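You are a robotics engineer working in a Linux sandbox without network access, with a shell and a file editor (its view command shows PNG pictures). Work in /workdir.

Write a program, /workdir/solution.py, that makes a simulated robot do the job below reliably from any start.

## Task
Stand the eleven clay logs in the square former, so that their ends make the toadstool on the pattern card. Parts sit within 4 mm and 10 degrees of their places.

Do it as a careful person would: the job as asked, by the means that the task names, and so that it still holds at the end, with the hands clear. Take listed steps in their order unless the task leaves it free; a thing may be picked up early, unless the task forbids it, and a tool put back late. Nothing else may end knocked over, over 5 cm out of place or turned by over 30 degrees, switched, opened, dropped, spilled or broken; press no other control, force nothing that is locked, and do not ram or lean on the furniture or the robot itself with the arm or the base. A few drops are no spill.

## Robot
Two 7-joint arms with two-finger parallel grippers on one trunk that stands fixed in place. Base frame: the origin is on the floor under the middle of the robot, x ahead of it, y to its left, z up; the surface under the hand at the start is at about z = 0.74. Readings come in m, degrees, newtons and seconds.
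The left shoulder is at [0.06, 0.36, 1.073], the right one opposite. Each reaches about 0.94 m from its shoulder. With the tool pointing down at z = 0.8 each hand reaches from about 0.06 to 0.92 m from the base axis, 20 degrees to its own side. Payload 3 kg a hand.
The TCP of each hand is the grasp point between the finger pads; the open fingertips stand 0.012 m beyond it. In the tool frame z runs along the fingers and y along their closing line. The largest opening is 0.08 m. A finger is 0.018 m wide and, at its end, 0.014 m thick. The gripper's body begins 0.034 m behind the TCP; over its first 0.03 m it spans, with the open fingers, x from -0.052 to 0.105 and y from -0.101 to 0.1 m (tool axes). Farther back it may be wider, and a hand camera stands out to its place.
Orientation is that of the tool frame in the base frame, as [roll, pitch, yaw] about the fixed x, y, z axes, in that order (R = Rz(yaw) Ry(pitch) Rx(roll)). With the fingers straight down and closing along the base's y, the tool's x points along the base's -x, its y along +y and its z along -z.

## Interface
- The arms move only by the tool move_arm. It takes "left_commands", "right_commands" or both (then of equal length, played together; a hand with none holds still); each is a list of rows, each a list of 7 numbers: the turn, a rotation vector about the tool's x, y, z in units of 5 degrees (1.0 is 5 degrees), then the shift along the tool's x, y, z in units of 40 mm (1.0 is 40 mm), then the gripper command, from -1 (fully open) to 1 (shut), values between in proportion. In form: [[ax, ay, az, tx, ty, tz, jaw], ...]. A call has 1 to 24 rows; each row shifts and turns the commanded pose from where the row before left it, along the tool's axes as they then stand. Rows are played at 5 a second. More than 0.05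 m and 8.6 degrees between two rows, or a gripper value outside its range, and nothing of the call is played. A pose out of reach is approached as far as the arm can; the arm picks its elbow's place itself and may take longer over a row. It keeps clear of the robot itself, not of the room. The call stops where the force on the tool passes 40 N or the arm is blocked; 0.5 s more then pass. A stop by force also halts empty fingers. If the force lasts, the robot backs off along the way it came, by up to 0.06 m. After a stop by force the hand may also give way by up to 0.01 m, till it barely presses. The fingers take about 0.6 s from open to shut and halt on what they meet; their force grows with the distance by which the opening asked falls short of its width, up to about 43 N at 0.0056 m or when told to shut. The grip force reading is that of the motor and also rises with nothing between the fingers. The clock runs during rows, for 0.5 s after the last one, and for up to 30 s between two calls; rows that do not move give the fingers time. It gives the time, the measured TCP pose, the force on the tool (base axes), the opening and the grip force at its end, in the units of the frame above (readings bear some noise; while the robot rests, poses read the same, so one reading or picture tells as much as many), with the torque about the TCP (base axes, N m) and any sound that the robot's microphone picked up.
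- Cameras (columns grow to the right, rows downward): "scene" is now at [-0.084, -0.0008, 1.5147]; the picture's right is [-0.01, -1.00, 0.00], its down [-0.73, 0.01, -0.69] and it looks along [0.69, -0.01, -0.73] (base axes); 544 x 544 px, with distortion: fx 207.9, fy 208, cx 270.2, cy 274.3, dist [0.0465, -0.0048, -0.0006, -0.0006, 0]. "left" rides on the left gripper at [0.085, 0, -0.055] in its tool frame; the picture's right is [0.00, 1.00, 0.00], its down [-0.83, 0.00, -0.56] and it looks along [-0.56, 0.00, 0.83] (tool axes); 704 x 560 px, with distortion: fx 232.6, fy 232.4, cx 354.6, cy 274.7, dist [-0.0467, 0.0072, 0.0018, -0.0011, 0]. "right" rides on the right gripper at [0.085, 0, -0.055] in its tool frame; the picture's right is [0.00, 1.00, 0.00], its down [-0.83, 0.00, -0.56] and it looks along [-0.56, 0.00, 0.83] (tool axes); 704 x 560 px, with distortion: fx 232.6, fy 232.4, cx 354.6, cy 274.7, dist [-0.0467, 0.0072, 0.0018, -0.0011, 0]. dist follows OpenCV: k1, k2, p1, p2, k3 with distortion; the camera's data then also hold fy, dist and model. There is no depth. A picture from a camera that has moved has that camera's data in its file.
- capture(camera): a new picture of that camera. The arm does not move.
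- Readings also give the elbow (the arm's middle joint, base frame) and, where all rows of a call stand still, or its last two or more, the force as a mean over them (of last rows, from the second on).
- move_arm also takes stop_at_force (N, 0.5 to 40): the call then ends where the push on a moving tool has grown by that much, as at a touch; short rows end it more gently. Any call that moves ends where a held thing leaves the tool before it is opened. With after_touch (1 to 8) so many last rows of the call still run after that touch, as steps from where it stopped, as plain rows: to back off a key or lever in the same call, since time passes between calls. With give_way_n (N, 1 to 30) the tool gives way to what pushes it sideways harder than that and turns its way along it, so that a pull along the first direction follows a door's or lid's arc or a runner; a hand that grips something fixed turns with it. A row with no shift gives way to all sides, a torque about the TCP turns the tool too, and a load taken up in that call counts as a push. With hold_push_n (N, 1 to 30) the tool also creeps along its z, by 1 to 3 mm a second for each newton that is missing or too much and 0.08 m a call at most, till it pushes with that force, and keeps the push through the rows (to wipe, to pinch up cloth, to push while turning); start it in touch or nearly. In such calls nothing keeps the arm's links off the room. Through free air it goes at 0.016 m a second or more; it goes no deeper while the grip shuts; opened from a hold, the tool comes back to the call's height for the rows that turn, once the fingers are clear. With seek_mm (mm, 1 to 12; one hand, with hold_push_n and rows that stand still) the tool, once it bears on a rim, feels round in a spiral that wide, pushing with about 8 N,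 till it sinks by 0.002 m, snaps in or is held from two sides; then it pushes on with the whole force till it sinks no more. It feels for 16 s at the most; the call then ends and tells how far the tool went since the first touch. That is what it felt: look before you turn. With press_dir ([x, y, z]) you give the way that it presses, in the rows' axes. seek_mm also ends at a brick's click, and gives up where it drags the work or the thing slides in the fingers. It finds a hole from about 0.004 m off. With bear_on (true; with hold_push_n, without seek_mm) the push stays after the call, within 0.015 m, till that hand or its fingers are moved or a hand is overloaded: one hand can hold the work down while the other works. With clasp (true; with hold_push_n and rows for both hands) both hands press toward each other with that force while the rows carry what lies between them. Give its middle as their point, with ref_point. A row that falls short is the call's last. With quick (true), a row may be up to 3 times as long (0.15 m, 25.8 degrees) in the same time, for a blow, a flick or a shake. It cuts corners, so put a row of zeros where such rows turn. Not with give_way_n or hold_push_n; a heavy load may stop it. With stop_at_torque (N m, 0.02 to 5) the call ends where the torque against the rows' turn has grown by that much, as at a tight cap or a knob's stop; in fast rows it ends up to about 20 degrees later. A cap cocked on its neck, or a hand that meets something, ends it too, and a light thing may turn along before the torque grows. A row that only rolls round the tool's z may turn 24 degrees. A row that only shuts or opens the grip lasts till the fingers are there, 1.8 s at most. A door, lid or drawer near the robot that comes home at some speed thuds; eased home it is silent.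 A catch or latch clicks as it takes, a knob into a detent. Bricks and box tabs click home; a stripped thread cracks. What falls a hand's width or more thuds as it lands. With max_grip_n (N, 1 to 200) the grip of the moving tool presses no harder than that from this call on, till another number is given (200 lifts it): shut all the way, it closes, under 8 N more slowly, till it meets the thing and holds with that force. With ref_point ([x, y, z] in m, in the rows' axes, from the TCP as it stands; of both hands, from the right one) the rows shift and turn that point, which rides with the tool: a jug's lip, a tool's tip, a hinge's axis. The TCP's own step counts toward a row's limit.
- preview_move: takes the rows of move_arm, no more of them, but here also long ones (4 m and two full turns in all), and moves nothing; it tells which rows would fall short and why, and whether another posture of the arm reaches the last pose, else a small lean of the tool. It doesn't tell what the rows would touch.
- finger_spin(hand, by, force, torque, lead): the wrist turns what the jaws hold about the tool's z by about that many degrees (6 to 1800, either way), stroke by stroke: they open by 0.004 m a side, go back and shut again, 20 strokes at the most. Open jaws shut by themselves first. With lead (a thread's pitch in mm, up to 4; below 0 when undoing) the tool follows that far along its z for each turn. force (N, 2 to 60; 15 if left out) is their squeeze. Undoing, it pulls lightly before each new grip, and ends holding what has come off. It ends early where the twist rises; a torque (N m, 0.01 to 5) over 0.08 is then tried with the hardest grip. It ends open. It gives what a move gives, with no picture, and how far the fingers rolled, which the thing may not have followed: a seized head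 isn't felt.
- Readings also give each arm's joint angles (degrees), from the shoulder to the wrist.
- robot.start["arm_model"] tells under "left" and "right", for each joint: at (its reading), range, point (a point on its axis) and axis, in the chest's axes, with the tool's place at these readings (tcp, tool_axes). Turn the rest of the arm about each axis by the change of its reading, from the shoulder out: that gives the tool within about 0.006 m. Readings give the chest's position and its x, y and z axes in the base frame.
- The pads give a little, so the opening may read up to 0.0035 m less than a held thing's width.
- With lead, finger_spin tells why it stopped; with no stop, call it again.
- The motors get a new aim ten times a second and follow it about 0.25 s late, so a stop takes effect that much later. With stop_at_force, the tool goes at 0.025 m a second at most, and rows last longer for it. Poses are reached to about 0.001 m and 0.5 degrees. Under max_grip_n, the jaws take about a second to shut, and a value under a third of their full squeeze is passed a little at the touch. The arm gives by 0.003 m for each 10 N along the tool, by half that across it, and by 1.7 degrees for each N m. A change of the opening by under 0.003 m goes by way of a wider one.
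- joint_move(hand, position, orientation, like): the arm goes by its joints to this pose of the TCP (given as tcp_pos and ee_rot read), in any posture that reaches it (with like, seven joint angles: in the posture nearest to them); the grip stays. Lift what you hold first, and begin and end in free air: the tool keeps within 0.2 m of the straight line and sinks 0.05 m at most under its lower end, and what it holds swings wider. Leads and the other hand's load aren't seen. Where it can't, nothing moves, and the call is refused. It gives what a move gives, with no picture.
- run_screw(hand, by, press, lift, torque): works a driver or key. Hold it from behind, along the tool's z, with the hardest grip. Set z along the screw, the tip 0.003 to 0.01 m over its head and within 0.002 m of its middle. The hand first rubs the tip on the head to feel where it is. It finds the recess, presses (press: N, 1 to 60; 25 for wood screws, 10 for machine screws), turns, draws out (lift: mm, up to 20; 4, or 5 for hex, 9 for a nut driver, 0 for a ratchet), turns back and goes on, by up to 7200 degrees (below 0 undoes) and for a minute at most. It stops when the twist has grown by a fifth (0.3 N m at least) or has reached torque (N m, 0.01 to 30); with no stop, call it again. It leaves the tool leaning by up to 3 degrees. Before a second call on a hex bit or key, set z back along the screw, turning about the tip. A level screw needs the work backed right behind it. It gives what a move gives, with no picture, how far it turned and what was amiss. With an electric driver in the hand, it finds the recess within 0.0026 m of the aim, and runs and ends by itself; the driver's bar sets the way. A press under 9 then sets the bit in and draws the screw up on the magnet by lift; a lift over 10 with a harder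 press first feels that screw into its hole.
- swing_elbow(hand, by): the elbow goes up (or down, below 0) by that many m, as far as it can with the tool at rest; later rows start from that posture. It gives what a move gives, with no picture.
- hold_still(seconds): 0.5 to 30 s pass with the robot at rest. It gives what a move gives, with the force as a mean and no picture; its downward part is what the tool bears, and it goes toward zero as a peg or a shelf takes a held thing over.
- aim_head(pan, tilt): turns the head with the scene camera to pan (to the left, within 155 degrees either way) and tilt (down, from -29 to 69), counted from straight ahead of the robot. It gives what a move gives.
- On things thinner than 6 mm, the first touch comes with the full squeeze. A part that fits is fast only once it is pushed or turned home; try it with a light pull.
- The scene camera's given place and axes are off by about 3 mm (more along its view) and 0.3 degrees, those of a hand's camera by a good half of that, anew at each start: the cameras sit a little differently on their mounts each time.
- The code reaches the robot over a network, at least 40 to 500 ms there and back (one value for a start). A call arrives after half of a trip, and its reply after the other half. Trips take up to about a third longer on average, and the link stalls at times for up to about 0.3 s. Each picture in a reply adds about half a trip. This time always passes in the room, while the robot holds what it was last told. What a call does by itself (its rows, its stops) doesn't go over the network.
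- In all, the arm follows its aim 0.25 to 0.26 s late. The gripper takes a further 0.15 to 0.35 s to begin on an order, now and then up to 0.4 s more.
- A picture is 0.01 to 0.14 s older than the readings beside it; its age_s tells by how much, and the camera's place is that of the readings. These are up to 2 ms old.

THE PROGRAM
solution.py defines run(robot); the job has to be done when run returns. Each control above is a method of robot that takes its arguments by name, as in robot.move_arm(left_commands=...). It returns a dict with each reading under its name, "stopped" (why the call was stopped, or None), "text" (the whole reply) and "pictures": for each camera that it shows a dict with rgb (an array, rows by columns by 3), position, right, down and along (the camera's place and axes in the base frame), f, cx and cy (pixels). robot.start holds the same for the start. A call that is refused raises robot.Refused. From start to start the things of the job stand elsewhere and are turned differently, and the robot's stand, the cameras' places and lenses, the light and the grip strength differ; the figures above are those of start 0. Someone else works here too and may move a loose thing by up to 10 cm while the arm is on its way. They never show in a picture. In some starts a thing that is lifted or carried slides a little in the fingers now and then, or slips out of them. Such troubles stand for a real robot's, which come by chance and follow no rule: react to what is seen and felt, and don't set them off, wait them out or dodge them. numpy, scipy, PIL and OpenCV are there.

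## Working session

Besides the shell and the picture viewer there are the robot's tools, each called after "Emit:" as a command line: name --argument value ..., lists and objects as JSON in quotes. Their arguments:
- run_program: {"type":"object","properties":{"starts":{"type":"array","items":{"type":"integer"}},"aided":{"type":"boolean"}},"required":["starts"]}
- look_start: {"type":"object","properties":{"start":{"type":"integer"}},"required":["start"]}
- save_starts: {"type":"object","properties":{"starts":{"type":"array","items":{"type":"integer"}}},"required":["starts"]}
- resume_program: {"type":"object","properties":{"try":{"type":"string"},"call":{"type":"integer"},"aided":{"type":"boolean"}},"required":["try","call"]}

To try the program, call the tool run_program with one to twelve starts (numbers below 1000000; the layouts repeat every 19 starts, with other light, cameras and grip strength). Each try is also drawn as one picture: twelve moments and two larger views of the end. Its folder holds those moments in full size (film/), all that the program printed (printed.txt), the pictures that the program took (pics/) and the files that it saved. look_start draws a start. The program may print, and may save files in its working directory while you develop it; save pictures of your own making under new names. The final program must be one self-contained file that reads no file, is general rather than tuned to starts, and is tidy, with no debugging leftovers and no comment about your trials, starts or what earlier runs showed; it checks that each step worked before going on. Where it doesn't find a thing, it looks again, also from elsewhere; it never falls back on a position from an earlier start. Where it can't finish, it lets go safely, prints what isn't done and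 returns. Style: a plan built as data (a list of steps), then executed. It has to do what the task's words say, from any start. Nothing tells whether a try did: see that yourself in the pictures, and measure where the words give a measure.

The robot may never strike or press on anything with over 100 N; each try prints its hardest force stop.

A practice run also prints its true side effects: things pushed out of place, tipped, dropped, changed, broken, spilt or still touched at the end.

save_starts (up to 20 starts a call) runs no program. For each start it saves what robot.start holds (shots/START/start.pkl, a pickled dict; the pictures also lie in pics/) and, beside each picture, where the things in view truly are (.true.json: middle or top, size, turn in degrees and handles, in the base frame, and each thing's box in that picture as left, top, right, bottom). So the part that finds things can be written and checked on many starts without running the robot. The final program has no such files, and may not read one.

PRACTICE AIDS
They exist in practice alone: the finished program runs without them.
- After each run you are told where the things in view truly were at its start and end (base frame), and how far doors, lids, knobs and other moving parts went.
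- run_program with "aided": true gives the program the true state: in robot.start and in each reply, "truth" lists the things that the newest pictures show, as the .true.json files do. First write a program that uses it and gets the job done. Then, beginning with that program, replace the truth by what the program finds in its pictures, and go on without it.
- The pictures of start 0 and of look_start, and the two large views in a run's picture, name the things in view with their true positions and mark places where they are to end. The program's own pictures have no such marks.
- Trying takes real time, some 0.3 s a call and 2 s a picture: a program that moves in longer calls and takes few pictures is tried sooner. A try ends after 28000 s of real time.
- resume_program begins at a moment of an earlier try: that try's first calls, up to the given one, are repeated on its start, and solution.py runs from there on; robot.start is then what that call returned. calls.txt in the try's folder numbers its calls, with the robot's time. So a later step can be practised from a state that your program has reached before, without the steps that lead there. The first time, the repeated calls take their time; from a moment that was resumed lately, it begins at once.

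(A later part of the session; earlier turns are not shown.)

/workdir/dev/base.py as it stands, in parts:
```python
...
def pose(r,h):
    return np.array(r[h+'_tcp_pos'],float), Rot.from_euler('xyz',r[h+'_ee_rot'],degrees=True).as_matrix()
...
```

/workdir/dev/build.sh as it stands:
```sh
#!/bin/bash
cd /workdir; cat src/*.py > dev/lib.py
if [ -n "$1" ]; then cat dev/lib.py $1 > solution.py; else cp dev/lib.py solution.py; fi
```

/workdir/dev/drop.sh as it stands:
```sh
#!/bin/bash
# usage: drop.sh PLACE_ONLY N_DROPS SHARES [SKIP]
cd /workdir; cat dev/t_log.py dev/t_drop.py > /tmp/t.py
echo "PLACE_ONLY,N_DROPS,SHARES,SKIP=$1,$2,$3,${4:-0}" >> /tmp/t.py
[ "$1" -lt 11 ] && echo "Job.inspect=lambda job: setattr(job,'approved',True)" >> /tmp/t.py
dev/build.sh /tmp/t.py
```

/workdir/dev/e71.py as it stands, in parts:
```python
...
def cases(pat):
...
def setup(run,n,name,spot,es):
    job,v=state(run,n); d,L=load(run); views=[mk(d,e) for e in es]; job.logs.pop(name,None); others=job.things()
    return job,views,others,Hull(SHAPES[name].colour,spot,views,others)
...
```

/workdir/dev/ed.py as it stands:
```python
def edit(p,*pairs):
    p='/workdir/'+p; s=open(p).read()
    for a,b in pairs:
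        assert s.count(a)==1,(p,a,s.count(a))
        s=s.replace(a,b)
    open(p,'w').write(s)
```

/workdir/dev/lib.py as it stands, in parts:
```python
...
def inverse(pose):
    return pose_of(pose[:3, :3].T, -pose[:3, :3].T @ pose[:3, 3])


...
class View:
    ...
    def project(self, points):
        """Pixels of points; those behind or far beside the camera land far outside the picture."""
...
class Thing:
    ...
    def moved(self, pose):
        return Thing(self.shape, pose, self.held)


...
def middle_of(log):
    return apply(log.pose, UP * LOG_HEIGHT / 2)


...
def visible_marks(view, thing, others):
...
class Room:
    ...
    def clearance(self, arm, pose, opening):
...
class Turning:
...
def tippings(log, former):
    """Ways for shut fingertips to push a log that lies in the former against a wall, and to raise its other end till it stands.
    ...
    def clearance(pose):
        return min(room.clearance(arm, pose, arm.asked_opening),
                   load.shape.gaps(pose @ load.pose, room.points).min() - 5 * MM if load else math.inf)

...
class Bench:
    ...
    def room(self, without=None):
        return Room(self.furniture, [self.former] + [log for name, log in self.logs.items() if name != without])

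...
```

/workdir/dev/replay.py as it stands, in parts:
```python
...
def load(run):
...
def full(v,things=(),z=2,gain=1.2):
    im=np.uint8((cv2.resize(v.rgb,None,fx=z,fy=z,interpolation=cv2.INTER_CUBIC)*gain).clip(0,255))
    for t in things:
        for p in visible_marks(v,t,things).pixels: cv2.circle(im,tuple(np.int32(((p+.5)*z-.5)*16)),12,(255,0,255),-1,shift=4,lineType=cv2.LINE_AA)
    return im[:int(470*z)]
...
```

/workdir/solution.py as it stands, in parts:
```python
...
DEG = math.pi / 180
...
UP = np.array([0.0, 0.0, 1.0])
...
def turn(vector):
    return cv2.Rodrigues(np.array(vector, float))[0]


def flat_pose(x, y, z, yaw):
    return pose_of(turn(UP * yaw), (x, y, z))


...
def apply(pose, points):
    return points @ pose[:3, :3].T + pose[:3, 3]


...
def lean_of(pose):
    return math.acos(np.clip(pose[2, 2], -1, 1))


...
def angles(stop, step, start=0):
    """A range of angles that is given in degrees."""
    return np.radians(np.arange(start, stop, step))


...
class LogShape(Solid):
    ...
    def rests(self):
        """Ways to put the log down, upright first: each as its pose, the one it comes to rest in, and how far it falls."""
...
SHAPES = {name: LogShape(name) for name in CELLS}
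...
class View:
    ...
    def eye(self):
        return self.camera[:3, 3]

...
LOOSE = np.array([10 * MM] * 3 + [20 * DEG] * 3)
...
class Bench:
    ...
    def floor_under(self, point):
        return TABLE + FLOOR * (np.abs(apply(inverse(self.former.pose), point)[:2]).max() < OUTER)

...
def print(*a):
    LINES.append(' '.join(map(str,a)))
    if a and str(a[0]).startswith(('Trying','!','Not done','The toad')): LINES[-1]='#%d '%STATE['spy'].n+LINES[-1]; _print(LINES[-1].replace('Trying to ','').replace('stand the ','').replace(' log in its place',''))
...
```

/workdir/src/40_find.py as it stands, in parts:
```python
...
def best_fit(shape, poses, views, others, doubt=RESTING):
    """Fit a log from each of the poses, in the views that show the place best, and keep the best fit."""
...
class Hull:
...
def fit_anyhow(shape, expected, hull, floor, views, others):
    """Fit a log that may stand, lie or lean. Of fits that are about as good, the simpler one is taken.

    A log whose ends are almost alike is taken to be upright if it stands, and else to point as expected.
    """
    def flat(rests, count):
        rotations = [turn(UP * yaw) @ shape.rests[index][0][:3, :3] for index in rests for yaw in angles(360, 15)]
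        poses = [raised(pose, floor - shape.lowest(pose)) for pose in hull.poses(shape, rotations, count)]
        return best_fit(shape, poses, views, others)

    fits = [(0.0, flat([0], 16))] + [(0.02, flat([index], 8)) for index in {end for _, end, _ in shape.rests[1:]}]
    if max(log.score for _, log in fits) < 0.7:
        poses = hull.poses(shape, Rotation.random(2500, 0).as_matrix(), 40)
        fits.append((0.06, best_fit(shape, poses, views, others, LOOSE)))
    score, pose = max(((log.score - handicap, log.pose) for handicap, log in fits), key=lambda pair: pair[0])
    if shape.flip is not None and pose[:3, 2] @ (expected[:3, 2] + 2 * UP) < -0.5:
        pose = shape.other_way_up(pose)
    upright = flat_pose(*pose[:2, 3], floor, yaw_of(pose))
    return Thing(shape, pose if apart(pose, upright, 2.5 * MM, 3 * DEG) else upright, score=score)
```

View /workdir/v/a.png

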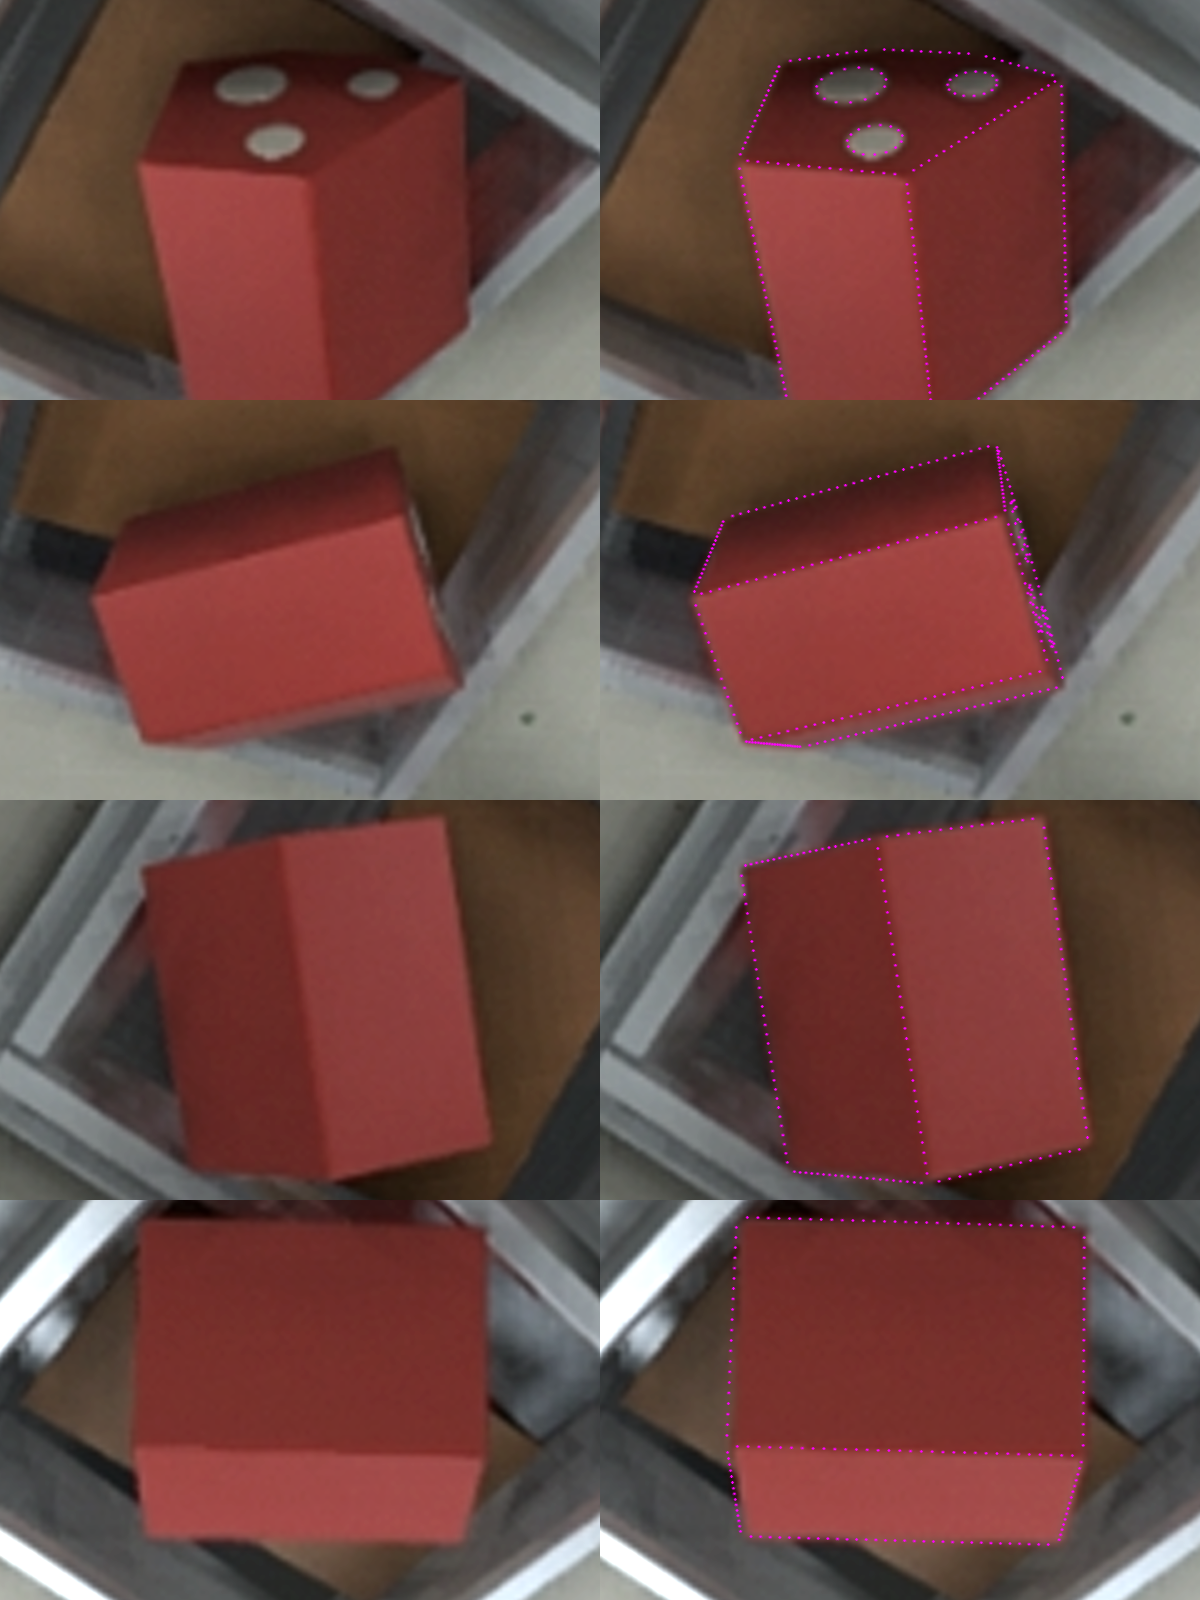

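```bash
cd /workdir; export OMP_NUM_THREADS=1; cat > /tmp/p.py <<'EOF'
import sys; sys.path.insert(0,'dev'); from ed import edit
edit('src/40_find.py',
("""    if max(log.score for _, log in fits) < 0.7:
        poses = hull.poses(shape, Rotation.random(2500, 0).as_matrix(), 40)
        fits.append((0.06, best_fit(shape, poses, views, others, LOOSE)))
""","""    for count in (2500, 600, 400, 200, 100):
        if max(log.score for _, log in fits) < 0.7:
            fits.append((0.06, leaning(count)))
"""),
("""    fits = [(0.0, flat([0], 16))]""","""    def leaning(count):
        rough = best_fit(shape, hull.poses(shape, Rotation.random(count, count).as_matrix(), 40), views, others, LOOSE)
        poses = [rough.pose @ end @ flat_pose(0, 0, 0, roll) for end, _, _ in shape.rests[:2] for roll in angles(360, 20)]
        return best_fit(shape, poses, views, others, LOOSE)

    fits = [(0.0, flat([0], 16))]"""),
("""    def flat(rests, count):
        rotations = [turn(UP * yaw) @ shape.rests[index][0][:3, :3] for index in rests for yaw in angles(360, 15)]
""","""    def flat(rest, count):
        rotations = [turn(UP * yaw) @ shape.rests[rest][0][:3, :3] for yaw in angles(360, 15)]
"""),
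("flat([0], 16))] + [(0.02, flat([index], 8)) for index in","flat(0, 16))] + [(0.02, flat(rest, 8)) for rest in"))
EOF
python /tmp/p.py; dev/build.sh; cd dev; cat > e73.py <<'EOF'
from e71 import *
for run,n,name,spot,es,t,res in cases(sys.argv[1]):
    if len(sys.argv)>2 and str(n) not in sys.argv[2:]: continue
    job,views,others,hull=setup(run,n,name,spot,es); shape=SHAPES[name]; t0=time.time()
    r=fit_anyhow(shape,np.eye(4),hull,job.floor_under(hull.middle),views,others)
    print(run,n,name,t['tilt'],'%.2f'%r.score,(apply(r.pose,shape.middle)-t['centre'])*1e3,round(lean_of(r.pose)/DEG),'%.0fs'%(time.time()-t0),'| was',res,flush=True)
EOF
python e73.py '042*' & python e73.py '041*'; wait; cd ..; dev/drop.sh 6 3 "[1.0,1.0,0.93]" 0; echo "CAP=600" >> solution.py
```

```text
042_start73 83 large red 90 0.76 [-0.11 -0.32  0.16] 89 7s | was 
041_start81 27 brown 90 0.61 [ 0.   -0.22 -0.5 ] 90 10s | was brown 0.61 centre [ 0.  -0.2 -0.5] tilt 90 vs 90
042_start73 160 large red 90 0.72 [ 0.14  0.07 -0.23] 90 3s | was large red 0.72 centre [ 0.1  0.1 -0.2] tilt 90 vs 90
042_start73 169 brown 90 0.72 [ 0.33 -0.13 -0.5 ] 90 1s | was brown 0.64 centre [ 0.1 -0.2 -1. ] tilt 90 vs 90
042_start73 204 brown 90 0.78 [ 0.21 -0.41 -0.5 ] 90 1s | was brown 0.78 centre [ 0.2 -0.4 -0.5] tilt 90 vs 90
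041_start81 43 brown 90 0.75 [-0.24 -0.09 -1.5 ] 90 3s | was brown 0.74 centre [ 0.7 -0.2 -1.5] tilt 90 vs 90
041_start81 58 brown 167 0.76 [ 0.54  0.21 -1.51] 13 3s | was brown 0.76 centre [ 0.5  0.2 -1.5] tilt 167 vs 13
```

Emit:
run_program --starts '[92,93,94,95]' --aided true

```text
start 92: the program ran to its end; ended at 462 s after 175 calls; force stops 0; side effects: none; picture: runs/043_start92/film.png
truly, at the start (base frame, m): square cane former middle [0.736, -0.117, 0.756], turned -113.0 degrees; dark green clay log middle [0.846, -0.057, 0.76], turned 75.0 degrees; light green clay log middle [0.675, 0.098, 0.76], turned 133.0 degrees; small blue clay log middle [0.696, 0.031, 0.76], turned -85.0 degrees; cream clay log middle [0.739, 0.153, 0.76], turned -150.0 degrees; large blue clay log middle [0.619, -0.265, 0.76], turned -174.0 degrees; brown clay log middle [0.801, 0.029, 0.76], turned 135.0 degrees; small red clay log middle [0.532, -0.159, 0.76], turned 126.0 degrees; large red clay log middle [0.522, 0.053, 0.76], turned -8.0 degrees; medium red clay log middle [0.738, -0.292, 0.76], turned 15.0 degrees; yellow clay log middle [0.609, -0.042, 0.76], turned -21.0 degrees; curved blue clay log middle [0.739, -0.374, 0.76], turned 52.0 degrees; tiny purple toadstool middle [0.519, 0.262, 0.758], turned -90.0 degrees; stone well middle [0.587, 0.26, 0.75], turned -90.0 degrees; blue garden seat middle [0.649, 0.26, 0.755], turned -102.0 degrees; baking pin middle [0.672, -0.485, 0.818], turned -90.0 degrees
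truly, at the end (base frame, m): square cane former middle [0.735, -0.116, 0.756], turned -113.0 degrees; dark green clay log middle [0.846, -0.057, 0.76], turned 75.0 degrees; light green clay log middle [0.675, 0.098, 0.76], turned 133.0 degrees; small blue clay log middle [0.696, 0.031, 0.76], turned -85.0 degrees; cream clay log middle [0.739, 0.153, 0.76], turned -150.0 degrees; large blue clay log middle [0.619, -0.265, 0.76], turned -174.0 degrees; brown clay log middle [0.727, -0.121, 0.762], turned -65.0 degrees; small red clay log middle [0.532, -0.159, 0.76], turned 126.0 degrees; large red clay log middle [0.726, -0.018, 0.757], turned 57.0 degrees; medium red clay log middle [0.738, -0.292, 0.76], turned 15.0 degrees; yellow clay log middle [0.609, -0.042, 0.76], turned -21.0 degrees; curved blue clay log middle [0.739, -0.374, 0.76], turned 52.0 degrees; baking pin middle [0.672, -0.485, 0.818], turned -90.0 degrees; garden base middle [0.632, 0.512, 0.753], turned -90.0 degrees; baking pin middle [0.722, -0.485, 0.818], turned -90.0 degrees; drilled pin block middle [0.722, -0.485, 0.754], turned -90.0 degrees
#46 ! dropped brown 1.0 15
#47 brown: the brown log slipped out of the fingers.
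#55 ! draw brown [ 0.718 -0.106  0.757] [ 0.704 -0.1    0.755]
#74 ! tipped brown
#88 ! tipped brown
#103 ! ends brown lean 0 true tilt 0
#146 ! dropped large red 1.0 8
#147 large red: the large red log slipped out of the fingers.
#173 ! blockers brown []
#173 have no log astray in the former or hemmed in: no grip reaches the brown log.
#173 ! blockers brown []
#173 have no log astray in the former or hemmed in: no grip reaches the brown log.
#173 ! blockers brown []
#173 have no log astray in the former or hemmed in: no grip reaches the brown log.
#173 ! blockers brown []
#173 have no log astray in the former or hemmed in: no grip reaches the brown log.
#175 Not done: have no log astray in the former or hemmed in; brown; large red; cream; small red; medium red; small blue; check the finished picture.

start 93: the program ran to its end; ended at 924 s after 368 calls; force stops 0; side effects: none; picture: runs/043_start93/film.png
truly, at the start (base frame, m): square cane former middle [0.569, 0.004, 0.756], turned -169.0 degrees; dark green clay log middle [0.677, -0.123, 0.76], turned 88.0 degrees; light green clay log middle [0.759, 0.01, 0.76], turned 142.0 degrees; small blue clay log middle [0.741, 0.159, 0.76], turned 176.0 degrees; cream clay log middle [0.454, -0.096, 0.76], turned 41.0 degrees; large blue clay log middle [0.784, -0.149, 0.76], turned -130.0 degrees; brown clay log middle [0.533, 0.101, 0.76], turned -5.0 degrees; small red clay log middle [0.698, 0.215, 0.76], turned -140.0 degrees; large red clay log middle [0.81, 0.106, 0.76], turned 30.0 degrees; medium red clay log middle [0.589, -0.152, 0.76], turned 150.0 degrees; yellow clay log middle [0.671, 0.001, 0.76], turned 38.0 degrees; curved blue clay log middle [0.635, 0.139, 0.76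], turned -99.0 degrees; tiny purple toadstool middle [0.519, 0.312, 0.758], turned -90.0 degrees; baking pin middle [0.672, -0.435, 0.818], turned -90.0 degrees; stone well middle [0.587, 0.31, 0.75], turned -90.0 degrees; tiny yellow toadstool middle [0.532, 0.377, 0.758], turned -90.0 degrees
truly, at the end (base frame, m): square cane former middle [0.569, 0.004, 0.756], turned -169.0 degrees; dark green clay log middle [0.677, -0.123, 0.76], turned 88.0 degrees; light green clay log middle [0.759, 0.01, 0.76], turned 142.0 degrees; small blue clay log middle [0.557, 0.025, 0.77], turned -79.0 degrees; cream clay log middle [0.554, 0.005, 0.77], turned -79.0 degrees; large blue clay log middle [0.784, -0.149, 0.76], turned -130.0 degrees; brown clay log middle [0.571, 0.004, 0.77], turned -81.0 degrees; small red clay log middle [0.584, 0.032, 0.77], turned -80.0 degrees; large red clay log middle [0.591, 0.008, 0.77], turned -79.0 degrees; yellow clay log middle [0.671, 0.001, 0.76], turned 38.0 degrees; curved blue clay log middle [0.635, 0.139, 0.76], turned -99.0 degrees; garden base middle [0.632, 0.562, 0.753], turned -90.0 degrees; baking pin middle [0.672, -0.435, 0.818], turned -90.0 degrees; tiny orange toadstool middle [0.482, 0.447, 0.758], turned -90.0 degrees; baking pin middle [0.722, -0.435, 0.818], turned -90.0 degrees; rose arch middle [0.655, 0.384, 0.768], turned -82.0 degrees
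#28 ! dropped brown 1.0 20
#29 brown: the brown log slipped out of the fingers.
#92 ! ends brown lean 0 true tilt 0
#122 ! dropped large red 0.93 15
#123 large red: the large red log slipped out of the fingers.
#265 small blue: the small blue log is not as it was.
#289 ! ends small blue lean 0 true tilt 0
#297 ! dropped small blue 1.0 15
#299 small blue: the small blue log slipped out of the fingers.
#349 ! ends small blue lean 0 true tilt 0
#368 The toadstool stands in the former.

start 94: the program ran to its end; ended at 652 s after 208 calls; force stops 0; side effects: none; picture: runs/043_start94/film.png
truly, at the start (base frame, m): square cane former middle [0.762, -0.265, 0.756], turned 95.0 degrees; dark green clay log middle [0.676, 0.162, 0.76], turned -154.0 degrees; light green clay log middle [0.52, -0.093, 0.76], turned -10.0 degrees; small blue clay log middle [0.789, 0.067, 0.76], turned -117.0 degrees; cream clay log middle [0.837, 0.154, 0.76], turned 130.0 degrees; large blue clay log middle [0.635, -0.003, 0.76], turned -54.0 degrees; brown clay log middle [0.753, 0.19, 0.76], turned 94.0 degrees; small red clay log middle [0.75, -0.12, 0.76], turned -35.0 degrees; large red clay log middle [0.562, 0.001, 0.76], turned 22.0 degrees; medium red clay log middle [0.61, 0.066, 0.76], turned 60.0 degrees; yellow clay log middle [0.707, -0.007, 0.76], turned 116.0 degrees; curved blue clay log middle [0.602, -0.145, 0.76], turned 23.0 degrees; blue garden seat middle [0.649, 0.31, 0.755], turned -102.0 degrees; stone well middle [0.587, 0.31, 0.75], turned -90.0 degrees; tiny purple toadstool middle [0.519, 0.312, 0.758], turned -90.0 degrees; baking pin middle [0.672, -0.435, 0.818], turned -90.0 degrees
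truly, at the end (base frame, m): square cane former middle [0.762, -0.265, 0.756], turned 95.0 degrees; dark green clay log middle [0.676, 0.162, 0.76], turned -154.0 degrees; light green clay log middle [0.52, -0.093, 0.76], turned -10.0 degrees; small blue clay log middle [0.789, 0.067, 0.76], turned -117.0 degrees; cream clay log middle [0.837, 0.154, 0.76], turned 130.0 degrees; large blue clay log middle [0.635, -0.003, 0.76], turned -54.0 degrees; brown clay log middle [0.744, -0.256, 0.758], turned -85.0 degrees; small red clay log middle [0.75, -0.12, 0.76], turned -35.0 degrees; large red clay log middle [0.637, -0.288, 0.76], turned 60.0 degrees; medium red clay log middle [0.61, 0.066, 0.76], turned 60.0 degrees; yellow clay log middle [0.707, -0.007, 0.76], turned 116.0 degrees; curved blue clay log middle [0.602, -0.145, 0.76], turned 23.0 degrees; garden base middle [0.632, 0.562, 0.753], turned -90.0 degrees; baking pin middle [0.672, -0.435, 0.818], turned -90.0 degrees; tiny orange toadstool middle [0.482, 0.447, 0.758], turned -90.0 degrees; baking pin middle [0.722, -0.435, 0.818], turned -90.0 degrees
#53 large red: the yellow log is not as it was.
#70 ! ends yellow lean 0 true tilt 0
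#79 ! dropped large red 1.0 8
#81 large red: the large red log slipped out of the fingers.
#128 ! tipped brown
#142 ! tipped brown
#150 ! draw brown [ 0.764 -0.254  0.759] [ 0.793 -0.267  0.757]
#164 ! draw brown [ 0.764 -0.254  0.759] [ 0.793 -0.267  0.757]
#178 ! draw brown [ 0.764 -0.254  0.759] [ 0.793 -0.267  0.757]
#192 ! draw brown [ 0.764 -0.254  0.759] [ 0.793 -0.267  0.757]
#206 ! blockers brown []
#206 have no log astray in the former or hemmed in: no grip reaches the brown log.
#206 ! blockers brown []
#206 have no log astray in the former or hemmed in: no grip reaches the brown log.
#206 ! blockers brown []
#206 have no log astray in the former or hemmed in: no grip reaches the brown log.
#206 ! blockers brown []
#206 have no log astray in the former or hemmed in: no grip reaches the brown log.
#208 Not done: have no log astray in the former or hemmed in; brown; large red; cream; small red; medium red; small blue; check the finished picture.

start 95: the program ran to its end; ended at 162 s after 51 calls; force stops 0; side effects: none; picture: runs/043_start95/film.png
truly, at the start (base frame, m): square cane former middle [0.712, 0.007, 0.756], turned 70.0 degrees; dark green clay log middle [0.583, -0.153, 0.76], turned -179.0 degrees; light green clay log middle [0.696, -0.138, 0.76], turned -43.0 degrees; small blue clay log middle [0.821, 0.219, 0.76], turned 35.0 degrees; cream clay log middle [0.606, -0.015, 0.76], turned 57.0 degrees; large blue clay log middle [0.478, 0.032, 0.76], turned -125.0 degrees; brown clay log middle [0.636, 0.218, 0.76], turned -69.0 degrees; small red clay log middle [0.611, -0.283, 0.76], turned 115.0 degrees; large red clay log middle [0.542, 0.023, 0.76], turned -4.0 degrees; medium red clay log middle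 [0.756, -0.169, 0.76], turned -27.0 degrees; yellow clay log middle [0.756, 0.186, 0.76], turned 151.0 degrees; curved blue clay log middle [0.616, 0.149, 0.76], turned 79.0 degrees; blue garden seat middle [0.599, 0.36, 0.755], turned -102.0 degrees; stone well middle [0.537, 0.36, 0.75], turned -90.0 degrees; picket fence middle [0.652, 0.357, 0.755], turned -84.0 degrees; tiny purple toadstool middle [0.469, 0.362, 0.758], turned -90.0 degrees
truly, at the end (base frame, m): square cane former middle [0.712, 0.007, 0.756], turned 70.0 degrees; dark green clay log middle [0.583, -0.153, 0.76], turned -179.0 degrees; light green clay log middle [0.696, -0.138, 0.76], turned -43.0 degrees; small blue clay log middle [0.821, 0.219, 0.76], turned 35.0 degrees; cream clay log middle [0.606, -0.015, 0.76], turned 57.0 degrees; large blue clay log middle [0.478, 0.032, 0.76], turned -125.0 degrees; brown clay log middle [0.705, 0.009, 0.756], turned -95.0 degrees; small red clay log middle [0.611, -0.283, 0.76], turned 115.0 degrees; large red clay log middle [0.542, 0.023, 0.76], turned -4.0 degrees; medium red clay log middle [0.756, -0.169, 0.76], turned -27.0 degrees; yellow clay log middle [0.756, 0.186, 0.76], turned 151.0 degrees; curved blue clay log middle [0.616, 0.149, 0.76], turned 79.0 degrees; garden base middle [0.582, 0.612, 0.753], turned -90.0 degrees; rose arch middle [0.605, 0.434, 0.768], turned -82.0 degrees; orange snail middle [0.546, 0.434, 0.756], turned -70.0 degrees; steel baking rack middle [0.672, -0.535, 0.763], turned -90.0 degrees
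#28 ! dropped brown 1.0 15
#29 brown: the brown log slipped out of the fingers.
#37 ! draw brown [0.734 0.004 0.757] [0.722 0.008 0.755]
#50 ! blockers brown []
#50 have no log astray in the former or hemmed in: no grip reaches the brown log.
#50 ! blockers brown []
#50 have no log astray in the former or hemmed in: no grip reaches the brown log.
#50 ! blockers brown []
#50 have no log astray in the former or hemmed in: no grip reaches the brown log.
#50 ! blockers brown []
#50 have no log astray in the former or hemmed in: no grip reaches the brown log.
#51 Not done: have no log astray in the former or hemmed in; brown; large red; cream; small red; medium red; small blue; check the finished picture.
```

```bash
cd /workdir; f(){ grep -v "former 0\.\|held\|preview\|joint_move\|blockers\|Trying" $1 | sed 's/stopped in row//' | cut -c1-170; }; f runs/043_start92/log.txt | awk '/dropped brown/,0' | grep -v "measure [^b]\|measure brown 1\|width" | head -40; echo; f runs/043_start94/log.txt | awk '/dropped/,0' | head -40; echo;  f runs/043_start95/log.txt | awk '/dropped/,0'
```

```text
#46 ! dropped brown 1.0 15
   #55 measure brown 4 0.34 err centre [ 1.1 -1.  11.6] tilt 90 vs 1 at (-3.9 0.4 -2.3|0.4 0.9 0.3)
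#55 identify brown [ 0.735 -0.117] 4 True 1s brown 0.76 centre [-0.2 -0.5 -0.5] tilt 90 vs 90
#55 ! draw brown [ 0.718 -0.106  0.757] [ 0.704 -0.1    0.755]
   #60 forget brown draw
#68 identify brown [ 0.735 -0.117] 4 True 1s brown 0.85 centre [-0.2  0.3 -0.5] tilt 90 vs 90
   #74 forget brown tip_up
#74 ! tipped brown
#82 identify brown [ 0.736 -0.117] 4 True 1s brown 0.87 centre [-0.3  0.  -0.5] tilt 90 vs 90
   #88 forget brown tip_up
#88 ! tipped brown
#103 ! ends brown lean 0 true tilt 0
#103 identify brown [ 0.736 -0.117] 4 True 1s brown 0.75 (-0.3 -0.4 0.0|0.0 0.0 -0.2)
#104 pick brown right firm cost 0.0 pitch 0 roll 0 w 11.0 closing [0. 1. 0.] put lean 0 put pitch 0
   #113 STOP  7 (right hand): touch [0.5364, -0.0742, 0.7856] [-0.3, -1.1, 0.4] []
#117 pick brown right firm cost 0.0 pitch -0 roll 0 w 11.0 closing [-0. -1.  0.] put lean 0 put pitch 0
   #133 STOP  11 (right hand): touch [0.7358, -0.1164, 0.7954] [0.1, 0.1, 0.2] []
      true: brown (1.4 0.2 0|-0 0 -0.6)
#137 pick large red right firm cost 0.0 pitch 0 roll -0 w 36.7 closing [-1.  0.  0.] put lean 0 put pitch 0
#146 ! dropped large red 1.0 8
   #155 measure brown 4 0.33 err centre [5.8 1.7 7.3] tilt 69 vs 1 at (3.4 -1.6 -0.7|0.4 0.6 -0.3)
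   #155 forget brown review
#155 identify red [ 0.734 -0.116] 4 False 0s
#164 identify red [ 0.734 -0.028] 4 True 2s large red 0.73 centre [-0.3 -0.1 -0.4] tilt 90 vs 90
   #173 measure brown 4 0.28 err centre [6.4 2.9 7.5] tilt 69 vs 0 at (2.3 -1.6 -0.5|0.1 0.2 0.0)
#173 identify brown [ 0.735 -0.116] 4 True 4s brown 0.76 centre [0.3 0.6 0.1] tilt 69 vs 69
#175 Not done: have no log astray in the former or hemmed in; stand the brown log in its place; stand the large red log in its place; stand the cream log in its place; st

#79 ! dropped large red 1.0 8
   #90 measure brown 4 0.05 err centre [12.8 -8.5 12. ] tilt 90 vs 1 at (-0.2 2.4 0.0|1.3 -0.0 -1.5)
   #90 forget brown review
   #90 measure large red 4 0.21 err centre [ 4.9 19.6 -0.1] tilt 90 vs 0 at (2.0 -2.6 -0.1|0.2 0.0 2.1)
#90 identify red [ 0.762 -0.265] 4 True 4s large red 0.77 centre [ 0.1 -0.4 -0.3] tilt 90 vs 90
   #99 measure large red 4 0.83 err centre [ 0.2 -0.4 -0.3] tilt 90 vs 90 at (21.6 10.0 18.6|81.4 -46.0 46.3)
   #99 measure brown 4 0.09 err centre [12.9 -8.4 12.7] tilt 90 vs 2 at (-0.5 2.5 0.8|1.5 0.3 -0.4)
#99 identify brown [ 0.762 -0.265] 4 True 4s brown 0.77 centre [-0.2  0.3 -0.5] tilt 90 vs 91
#100 pick large red right rough cost 11.1 pitch -43 roll -14 w 25.6 closing [-0.71  0.71  0.  ] put lean 0 put pitch 45
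   #103 measure large red 1 0.85 err centre [ 0.2 -0.1 -0.3] tilt 90 vs 90 at (21.2 10.5 18.6|81.4 -46.1 46.3)
   width 26.0 (-0.5 -0.5 -0.3|0.0 0.0 0.0)
   #110 STOP  5 (right hand): touch [0.6312, -0.2712, 0.776] [-0.6, -0.8, -0.2] []
   #112 forget large red let_go
   #121 measure brown 4 0.88 err centre [ 0.6  0.3 -0.7] tilt 90 vs 90 at (-9.1 9.4 8.4|88.9 14.9 -18.5)
#121 identify red [ 0.635 -0.29 ] 4 True 1s large red 0.90 (-0.3 -0.2 0.0|0.0 0.0 0.3)
   #128 forget brown tip_up
#128 ! tipped brown
#136 identify brown [ 0.762 -0.265] 4 True 4s brown 0.83 centre [-0.2  0.3  0.2] tilt 90 vs 91
   #142 forget brown tip_up
#142 ! tipped brown
#150 identify brown [ 0.762 -0.265] 4 True 3s brown 0.84 centre [ 0.4  0.4 -0.4] tilt 90 vs 91
#150 ! draw brown [ 0.764 -0.254  0.759] [ 0.793 -0.267  0.757]
   #156 forget brown draw
#164 identify brown [ 0.762 -0.265] 4 True 2s brown 0.85 centre [ 0.5  0.5 -0.6] tilt 90 vs 90
#164 ! draw brown [ 0.764 -0.254  0.759] [ 0.793 -0.267  0.757]
   #170 forget brown draw
#178 identify brown [ 0.762 -0.265] 4 True 2s brown 0.83 centre [ 0.2  0.3 -0.6] tilt 90 vs 91
#178 ! draw brown [ 0.764 -0.254  0.759] [ 0.793 -0.267  0.757]
   #184 forget brown draw
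#192 identify brown [ 0.762 -0.265] 4 True 2s brown 0.83 centre [ 0.2  0.3 -0.4] tilt 90 vs 90
#192 ! draw brown [ 0.764 -0.254  0.759] [ 0.793 -0.267  0.757]
   #198 forget brown draw
#206 identify brown [ 0.762 -0.265] 4 True 2s brown 0.84 centre [ 0.2  0.3 -0.4] tilt 90 vs 90
#208 Not done: have no log astray in the former or hemmed in; stand the brown log in its place; stand the large red log in its place; stand the cream log in its place; st

#28 ! dropped brown 1.0 15
   #37 measure brown 4 0.30 err centre [-2.3  1.3 12.7] tilt 90 vs 1 at (0.2 -0.5 -1.3|0.7 -0.3 -0.0)
#37 identify brown [0.711 0.007] 4 True 1s brown 0.69 centre [-0.3 -0.1 -0.5] tilt 90 vs 90
#37 ! draw brown [0.734 0.004 0.757] [0.722 0.008 0.755]
   #41 forget brown draw
#50 identify brown [0.711 0.007] 4 True 1s brown 0.75 centre [-0.4  0.1 -0.5] tilt 90 vs 90
#51 Not done: have no log astray in the former or hemmed in; stand the brown log in its place; stand the large red log in its place; stand the cream log in its place; sta
```

```bash
cd /workdir/dev; export OMP_NUM_THREADS=1; cat > e74.py <<'EOF'
from e71 import *
def located(run,n,name):
    d,L=load(run); es=[e for e in L if e[0]=='look' and e[1]<=n and e[11]=='look_at'][-4:]
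    job,views,others,hull=setup(run,n,name,es[-1][8][:2,3],es)
    job.logs[name]=fit_anyhow(SHAPES[name],np.eye(4),hull,job.floor_under(hull.middle),views,others); return job,views
if __name__=='__main__':
  ims=[]
  for run,n in (('043_start92',68),('043_start92',82),('043_start92',173),('043_start94',136),('043_start94',150),('043_start95',37),('043_start95',50)):
    job,views=located(run,n,'brown'); log=job.logs['brown']; P=inverse(job.former.pose)@log.pose
    print(run,n,'mid',middle_of(log.moved(P))*1e3,'axis',P[:3,2],'up',P[2,:3]); C=apply(P,log.shape.corners)*1e3; print('   ',C.min(0),C.max(0))
    R=job.room('brown')
    for c,way in tippings(log,job.former): print('    ',c,[(round(max(map(a.strain,way)),1),round(R.clearance(a,way[0],0.005)*1e3,1)) for a in job.arms])
    v=views[0]; m=visible_marks(v,log,[log]).pixels; c=np.int32(v.project(job.former.pose[:3,3]+UP*0.02)); z=3
    im=np.pad(full(v,[log],z),((400,400),(400,400),(0,0))); ims.append(im[c[1]*z+150:c[1]*z+650,c[0]*z+150:c[0]*z+650])
  ims+=[ims[0]*0]; Image.fromarray(np.vstack([np.hstack(ims[:4]),np.hstack(ims[4:])])).resize((1600,800)).save('/workdir/v/a.png')
  for run,a,b in (('043_start92',69,88),('043_start94',122,128),('043_start94',151,156),('043_start95',38,41)):
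    for e in load(run)[1]:
        if e[0]=='move' and a<=e[1]<=b and e[3][2]<0.83: print(run,e[1],e[3],e[4],e[5],e[6],e[8])
EOF
python e74.py
```

```text
043_start92 68 mid [ -3.93 -15.68  16.66] axis [ 0.  1. -0.] up [-0.  1. -0.]
    [-36.56 -35.73  10.  ] [27.75  4.36 21.  ]
     0 [(inf, np.float64(6.0)), (0.0, np.float64(6.0))]
     0 [(inf, np.float64(6.0)), (0.0, np.float64(6.0))]
     30 [(inf, np.float64(-4.0)), (0.0, np.float64(-4.0))]
     30 [(inf, np.float64(-4.0)), (0.0, np.float64(-4.0))]
043_start92 82 mid [ -2.98 -16.51  16.66] axis [-0.  1. -0.] up [-0.  1. -0.]
    [-35.58 -36.53  10.  ] [28.69  3.51 21.  ]
     0 [(inf, np.float64(6.0)), (0.0, np.float64(6.0))]
     0 [(inf, np.float64(6.0)), (0.0, np.float64(6.0))]
     30 [(inf, np.float64(-4.0)), (0.0, np.float64(-4.0))]
     30 [(inf, np.float64(-4.0)), (0.0, np.float64(-4.0))]
043_start92 173 mid [ 6.14 -5.2  23.18] axis [ 0.7  -0.62  0.37] up [0.   0.93 0.37]
    [-29.85 -40.37   9.65] [40.6  32.54 34.6 ]
043_start94 136 mid [-10.35 -16.31  18.41] axis [-0.   -1.   -0.02] up [-0.34  0.94 -0.02]
    [-38.87 -36.49   9.53] [21.72  3.84 33.66]
     30 [(inf, np.float64(1.8)), (0.0, np.float64(1.8))]
     30 [(inf, np.float64(1.8)), (0.0, np.float64(1.8))]
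     0 [(inf, np.float64(-4.0)), (0.0, np.float64(-4.0))]
     0 [(inf, np.float64(-4.0)), (0.0, np.float64(-4.0))]
043_start94 150 mid [-11.37 -16.68  18.89] axis [ 0.   -1.   -0.01] up [-0.37  0.93 -0.01]
    [-39.49 -36.86  10.11] [20.47  3.43 34.65]
     30 [(inf, np.float64(0.7)), (0.0, np.float64(0.7))]
     30 [(inf, np.float64(0.7)), (0.0, np.float64(0.7))]
     0 [(inf, np.float64(-4.0)), (0.0, np.float64(-4.0))]
     0 [(inf, np.float64(-4.0)), (0.0, np.float64(-4.0))]
043_start95 37 mid [ 0.85  2.81 16.66] axis [-0.23  0.97 -0.  ] up [-0.  1. -0.]
    [-35.53 -24.27  10.  ] [36.31 29.67 21.  ]
     0 [(np.float64(1.0), np.float64(-4.0)), (np.float64(0.5), np.float64(-4.0))]
     0 [(np.float64(1.0), np.float64(-4.9)), (np.float64(0.5), np.float64(-4.9))]
     30 [(np.float64(0.0), np.float64(-4.0)), (np.float64(0.1), np.float64(-4.0))]
     30 [(np.float64(0.0), np.float64(-4.0)), (np.float64(0.1), np.float64(-4.0))]
043_start95 50 mid [ 0.02 -7.16 16.66] axis [ 0.25 -0.97  0.  ] up [-0.  1.  0.]
    [-35.6  -34.37  10.  ] [36.55 20.28 21.  ]
     30 [(np.float64(0.3), np.float64(-1.2)), (np.float64(0.1), np.float64(-1.2))]
     30 [(np.float64(0.3), np.float64(-1.2)), (np.float64(0.1), np.float64(-1.2))]
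     0 [(np.float64(0.0), np.float64(-4.0)), (np.float64(0.1), np.float64(-4.0))]
     0 [(np.float64(0.0), np.float64(-4.0)), (np.float64(0.1), np.float64(-4.0))]
043_start92 70 [0.7511, -0.1201, 0.7942] [-179.9, 0.0, 156.7] 0.0 [-0.3, -1.1, 0.0] None
043_start92 71 [0.7517, -0.119, 0.7636] [-179.9, 0.0, 156.7] 0.0 [-0.9, -0.1, -0.9] None
043_start92 72 [0.7401, -0.1137, 0.788] [-179.9, 0.0, 156.7] 0.0 [-0.7, -0.1, 0.3] None
043_start92 73 [0.7145, -0.1032, 0.8001] [-179.9, 0.0, 156.7] 0.0 [-0.4, -0.4, -0.3] None
043_start92 84 [0.7495, -0.1202, 0.7954] [-179.9, 0.0, 156.4] 0.0003 [-0.4, 0.1, 0.2] None
043_start92 85 [0.7493, -0.1204, 0.7633] [-179.9, 0.0, 156.4] 0.0003 [-0.3, -0.1, -1.0] None
043_start92 86 [0.7403, -0.1164, 0.7926] [-180.0, 0.3, 156.3] 0.0003 [3.3, -1.7, 4.7] None
043_start92 87 [0.7146, -0.1042, 0.8022] [-179.9, 0.0, 156.4] 0.0003 [-0.3, -2.4, 3.3] None
043_start94 122 [0.7851, -0.2532, 0.8218] [179.8, 0.0, -174.8] 0.0 [-0.1, -0.3, -0.5] None
043_start94 123 [0.7853, -0.253, 0.7962] [179.8, 0.0, -174.7] 0.0 [0.6, 0.2, 0.9] None
043_start94 124 [0.7844, -0.2525, 0.7644] [179.8, 0.0, -174.7] 0.0 [-0.4, -0.6, -0.8] None
043_start94 125 [0.7746, -0.2539, 0.7825] [179.8, 0.0, -174.7] 0.0 [0.4, -0.5, 1.4] None
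043_start94 126 [0.7519, -0.2562, 0.8005] [179.8, 0.1, -174.7] 0.0 [0.3, -0.3, 0.4] None
043_start94 127 [0.7506, -0.2559, 0.8004] [179.8, 0.0, -174.7] 0.0 [0.5, -0.3, -1.0] None
043_start94 152 [0.7442, -0.2561, 0.7991] [-179.9, 0.2, 179.9] 0.0 [-0.1, 0.5, -0.1] None
043_start94 153 [0.7442, -0.2556, 0.7827] [-179.9, 0.2, 179.9] 0.0 [0.0, -0.8, -0.3] None
043_start94 154 [0.7658, -0.2655, 0.7818] [-179.9, 0.1, 179.9] 0.0 [0.7, -0.1, -0.3] None
043_start94 155 [0.7722, -0.2681, 0.782] [-179.9, 0.2, 179.9] 0.0 [-0.1, 0.1, -0.3] None
043_start94 156 [0.7731, -0.2679, 0.8023] [-179.9, 0.2, 179.9] 0.0 [-1.0, 0.4, 0.1] None
043_start95 38 [0.7137, 0.0072, 0.7847] [-179.9, 0.0, -179.9] 0.0 [0.1, -0.6, -0.1] None
043_start95 39 [0.7144, 0.0059, 0.7737] [-179.9, 0.1, -179.9] 0.0 [-1.2, 0.7, 6.6] None
043_start95 40 [0.7057, 0.009, 0.7737] [-179.9, 0.3, -179.9] 0.0 [1.7, -0.2, 7.5] None
043_start95 41 [0.7018, 0.0095, 0.7887] [-179.9, 0.0, -179.9] 0.0 [0.2, 0.0, 1.1] None
```

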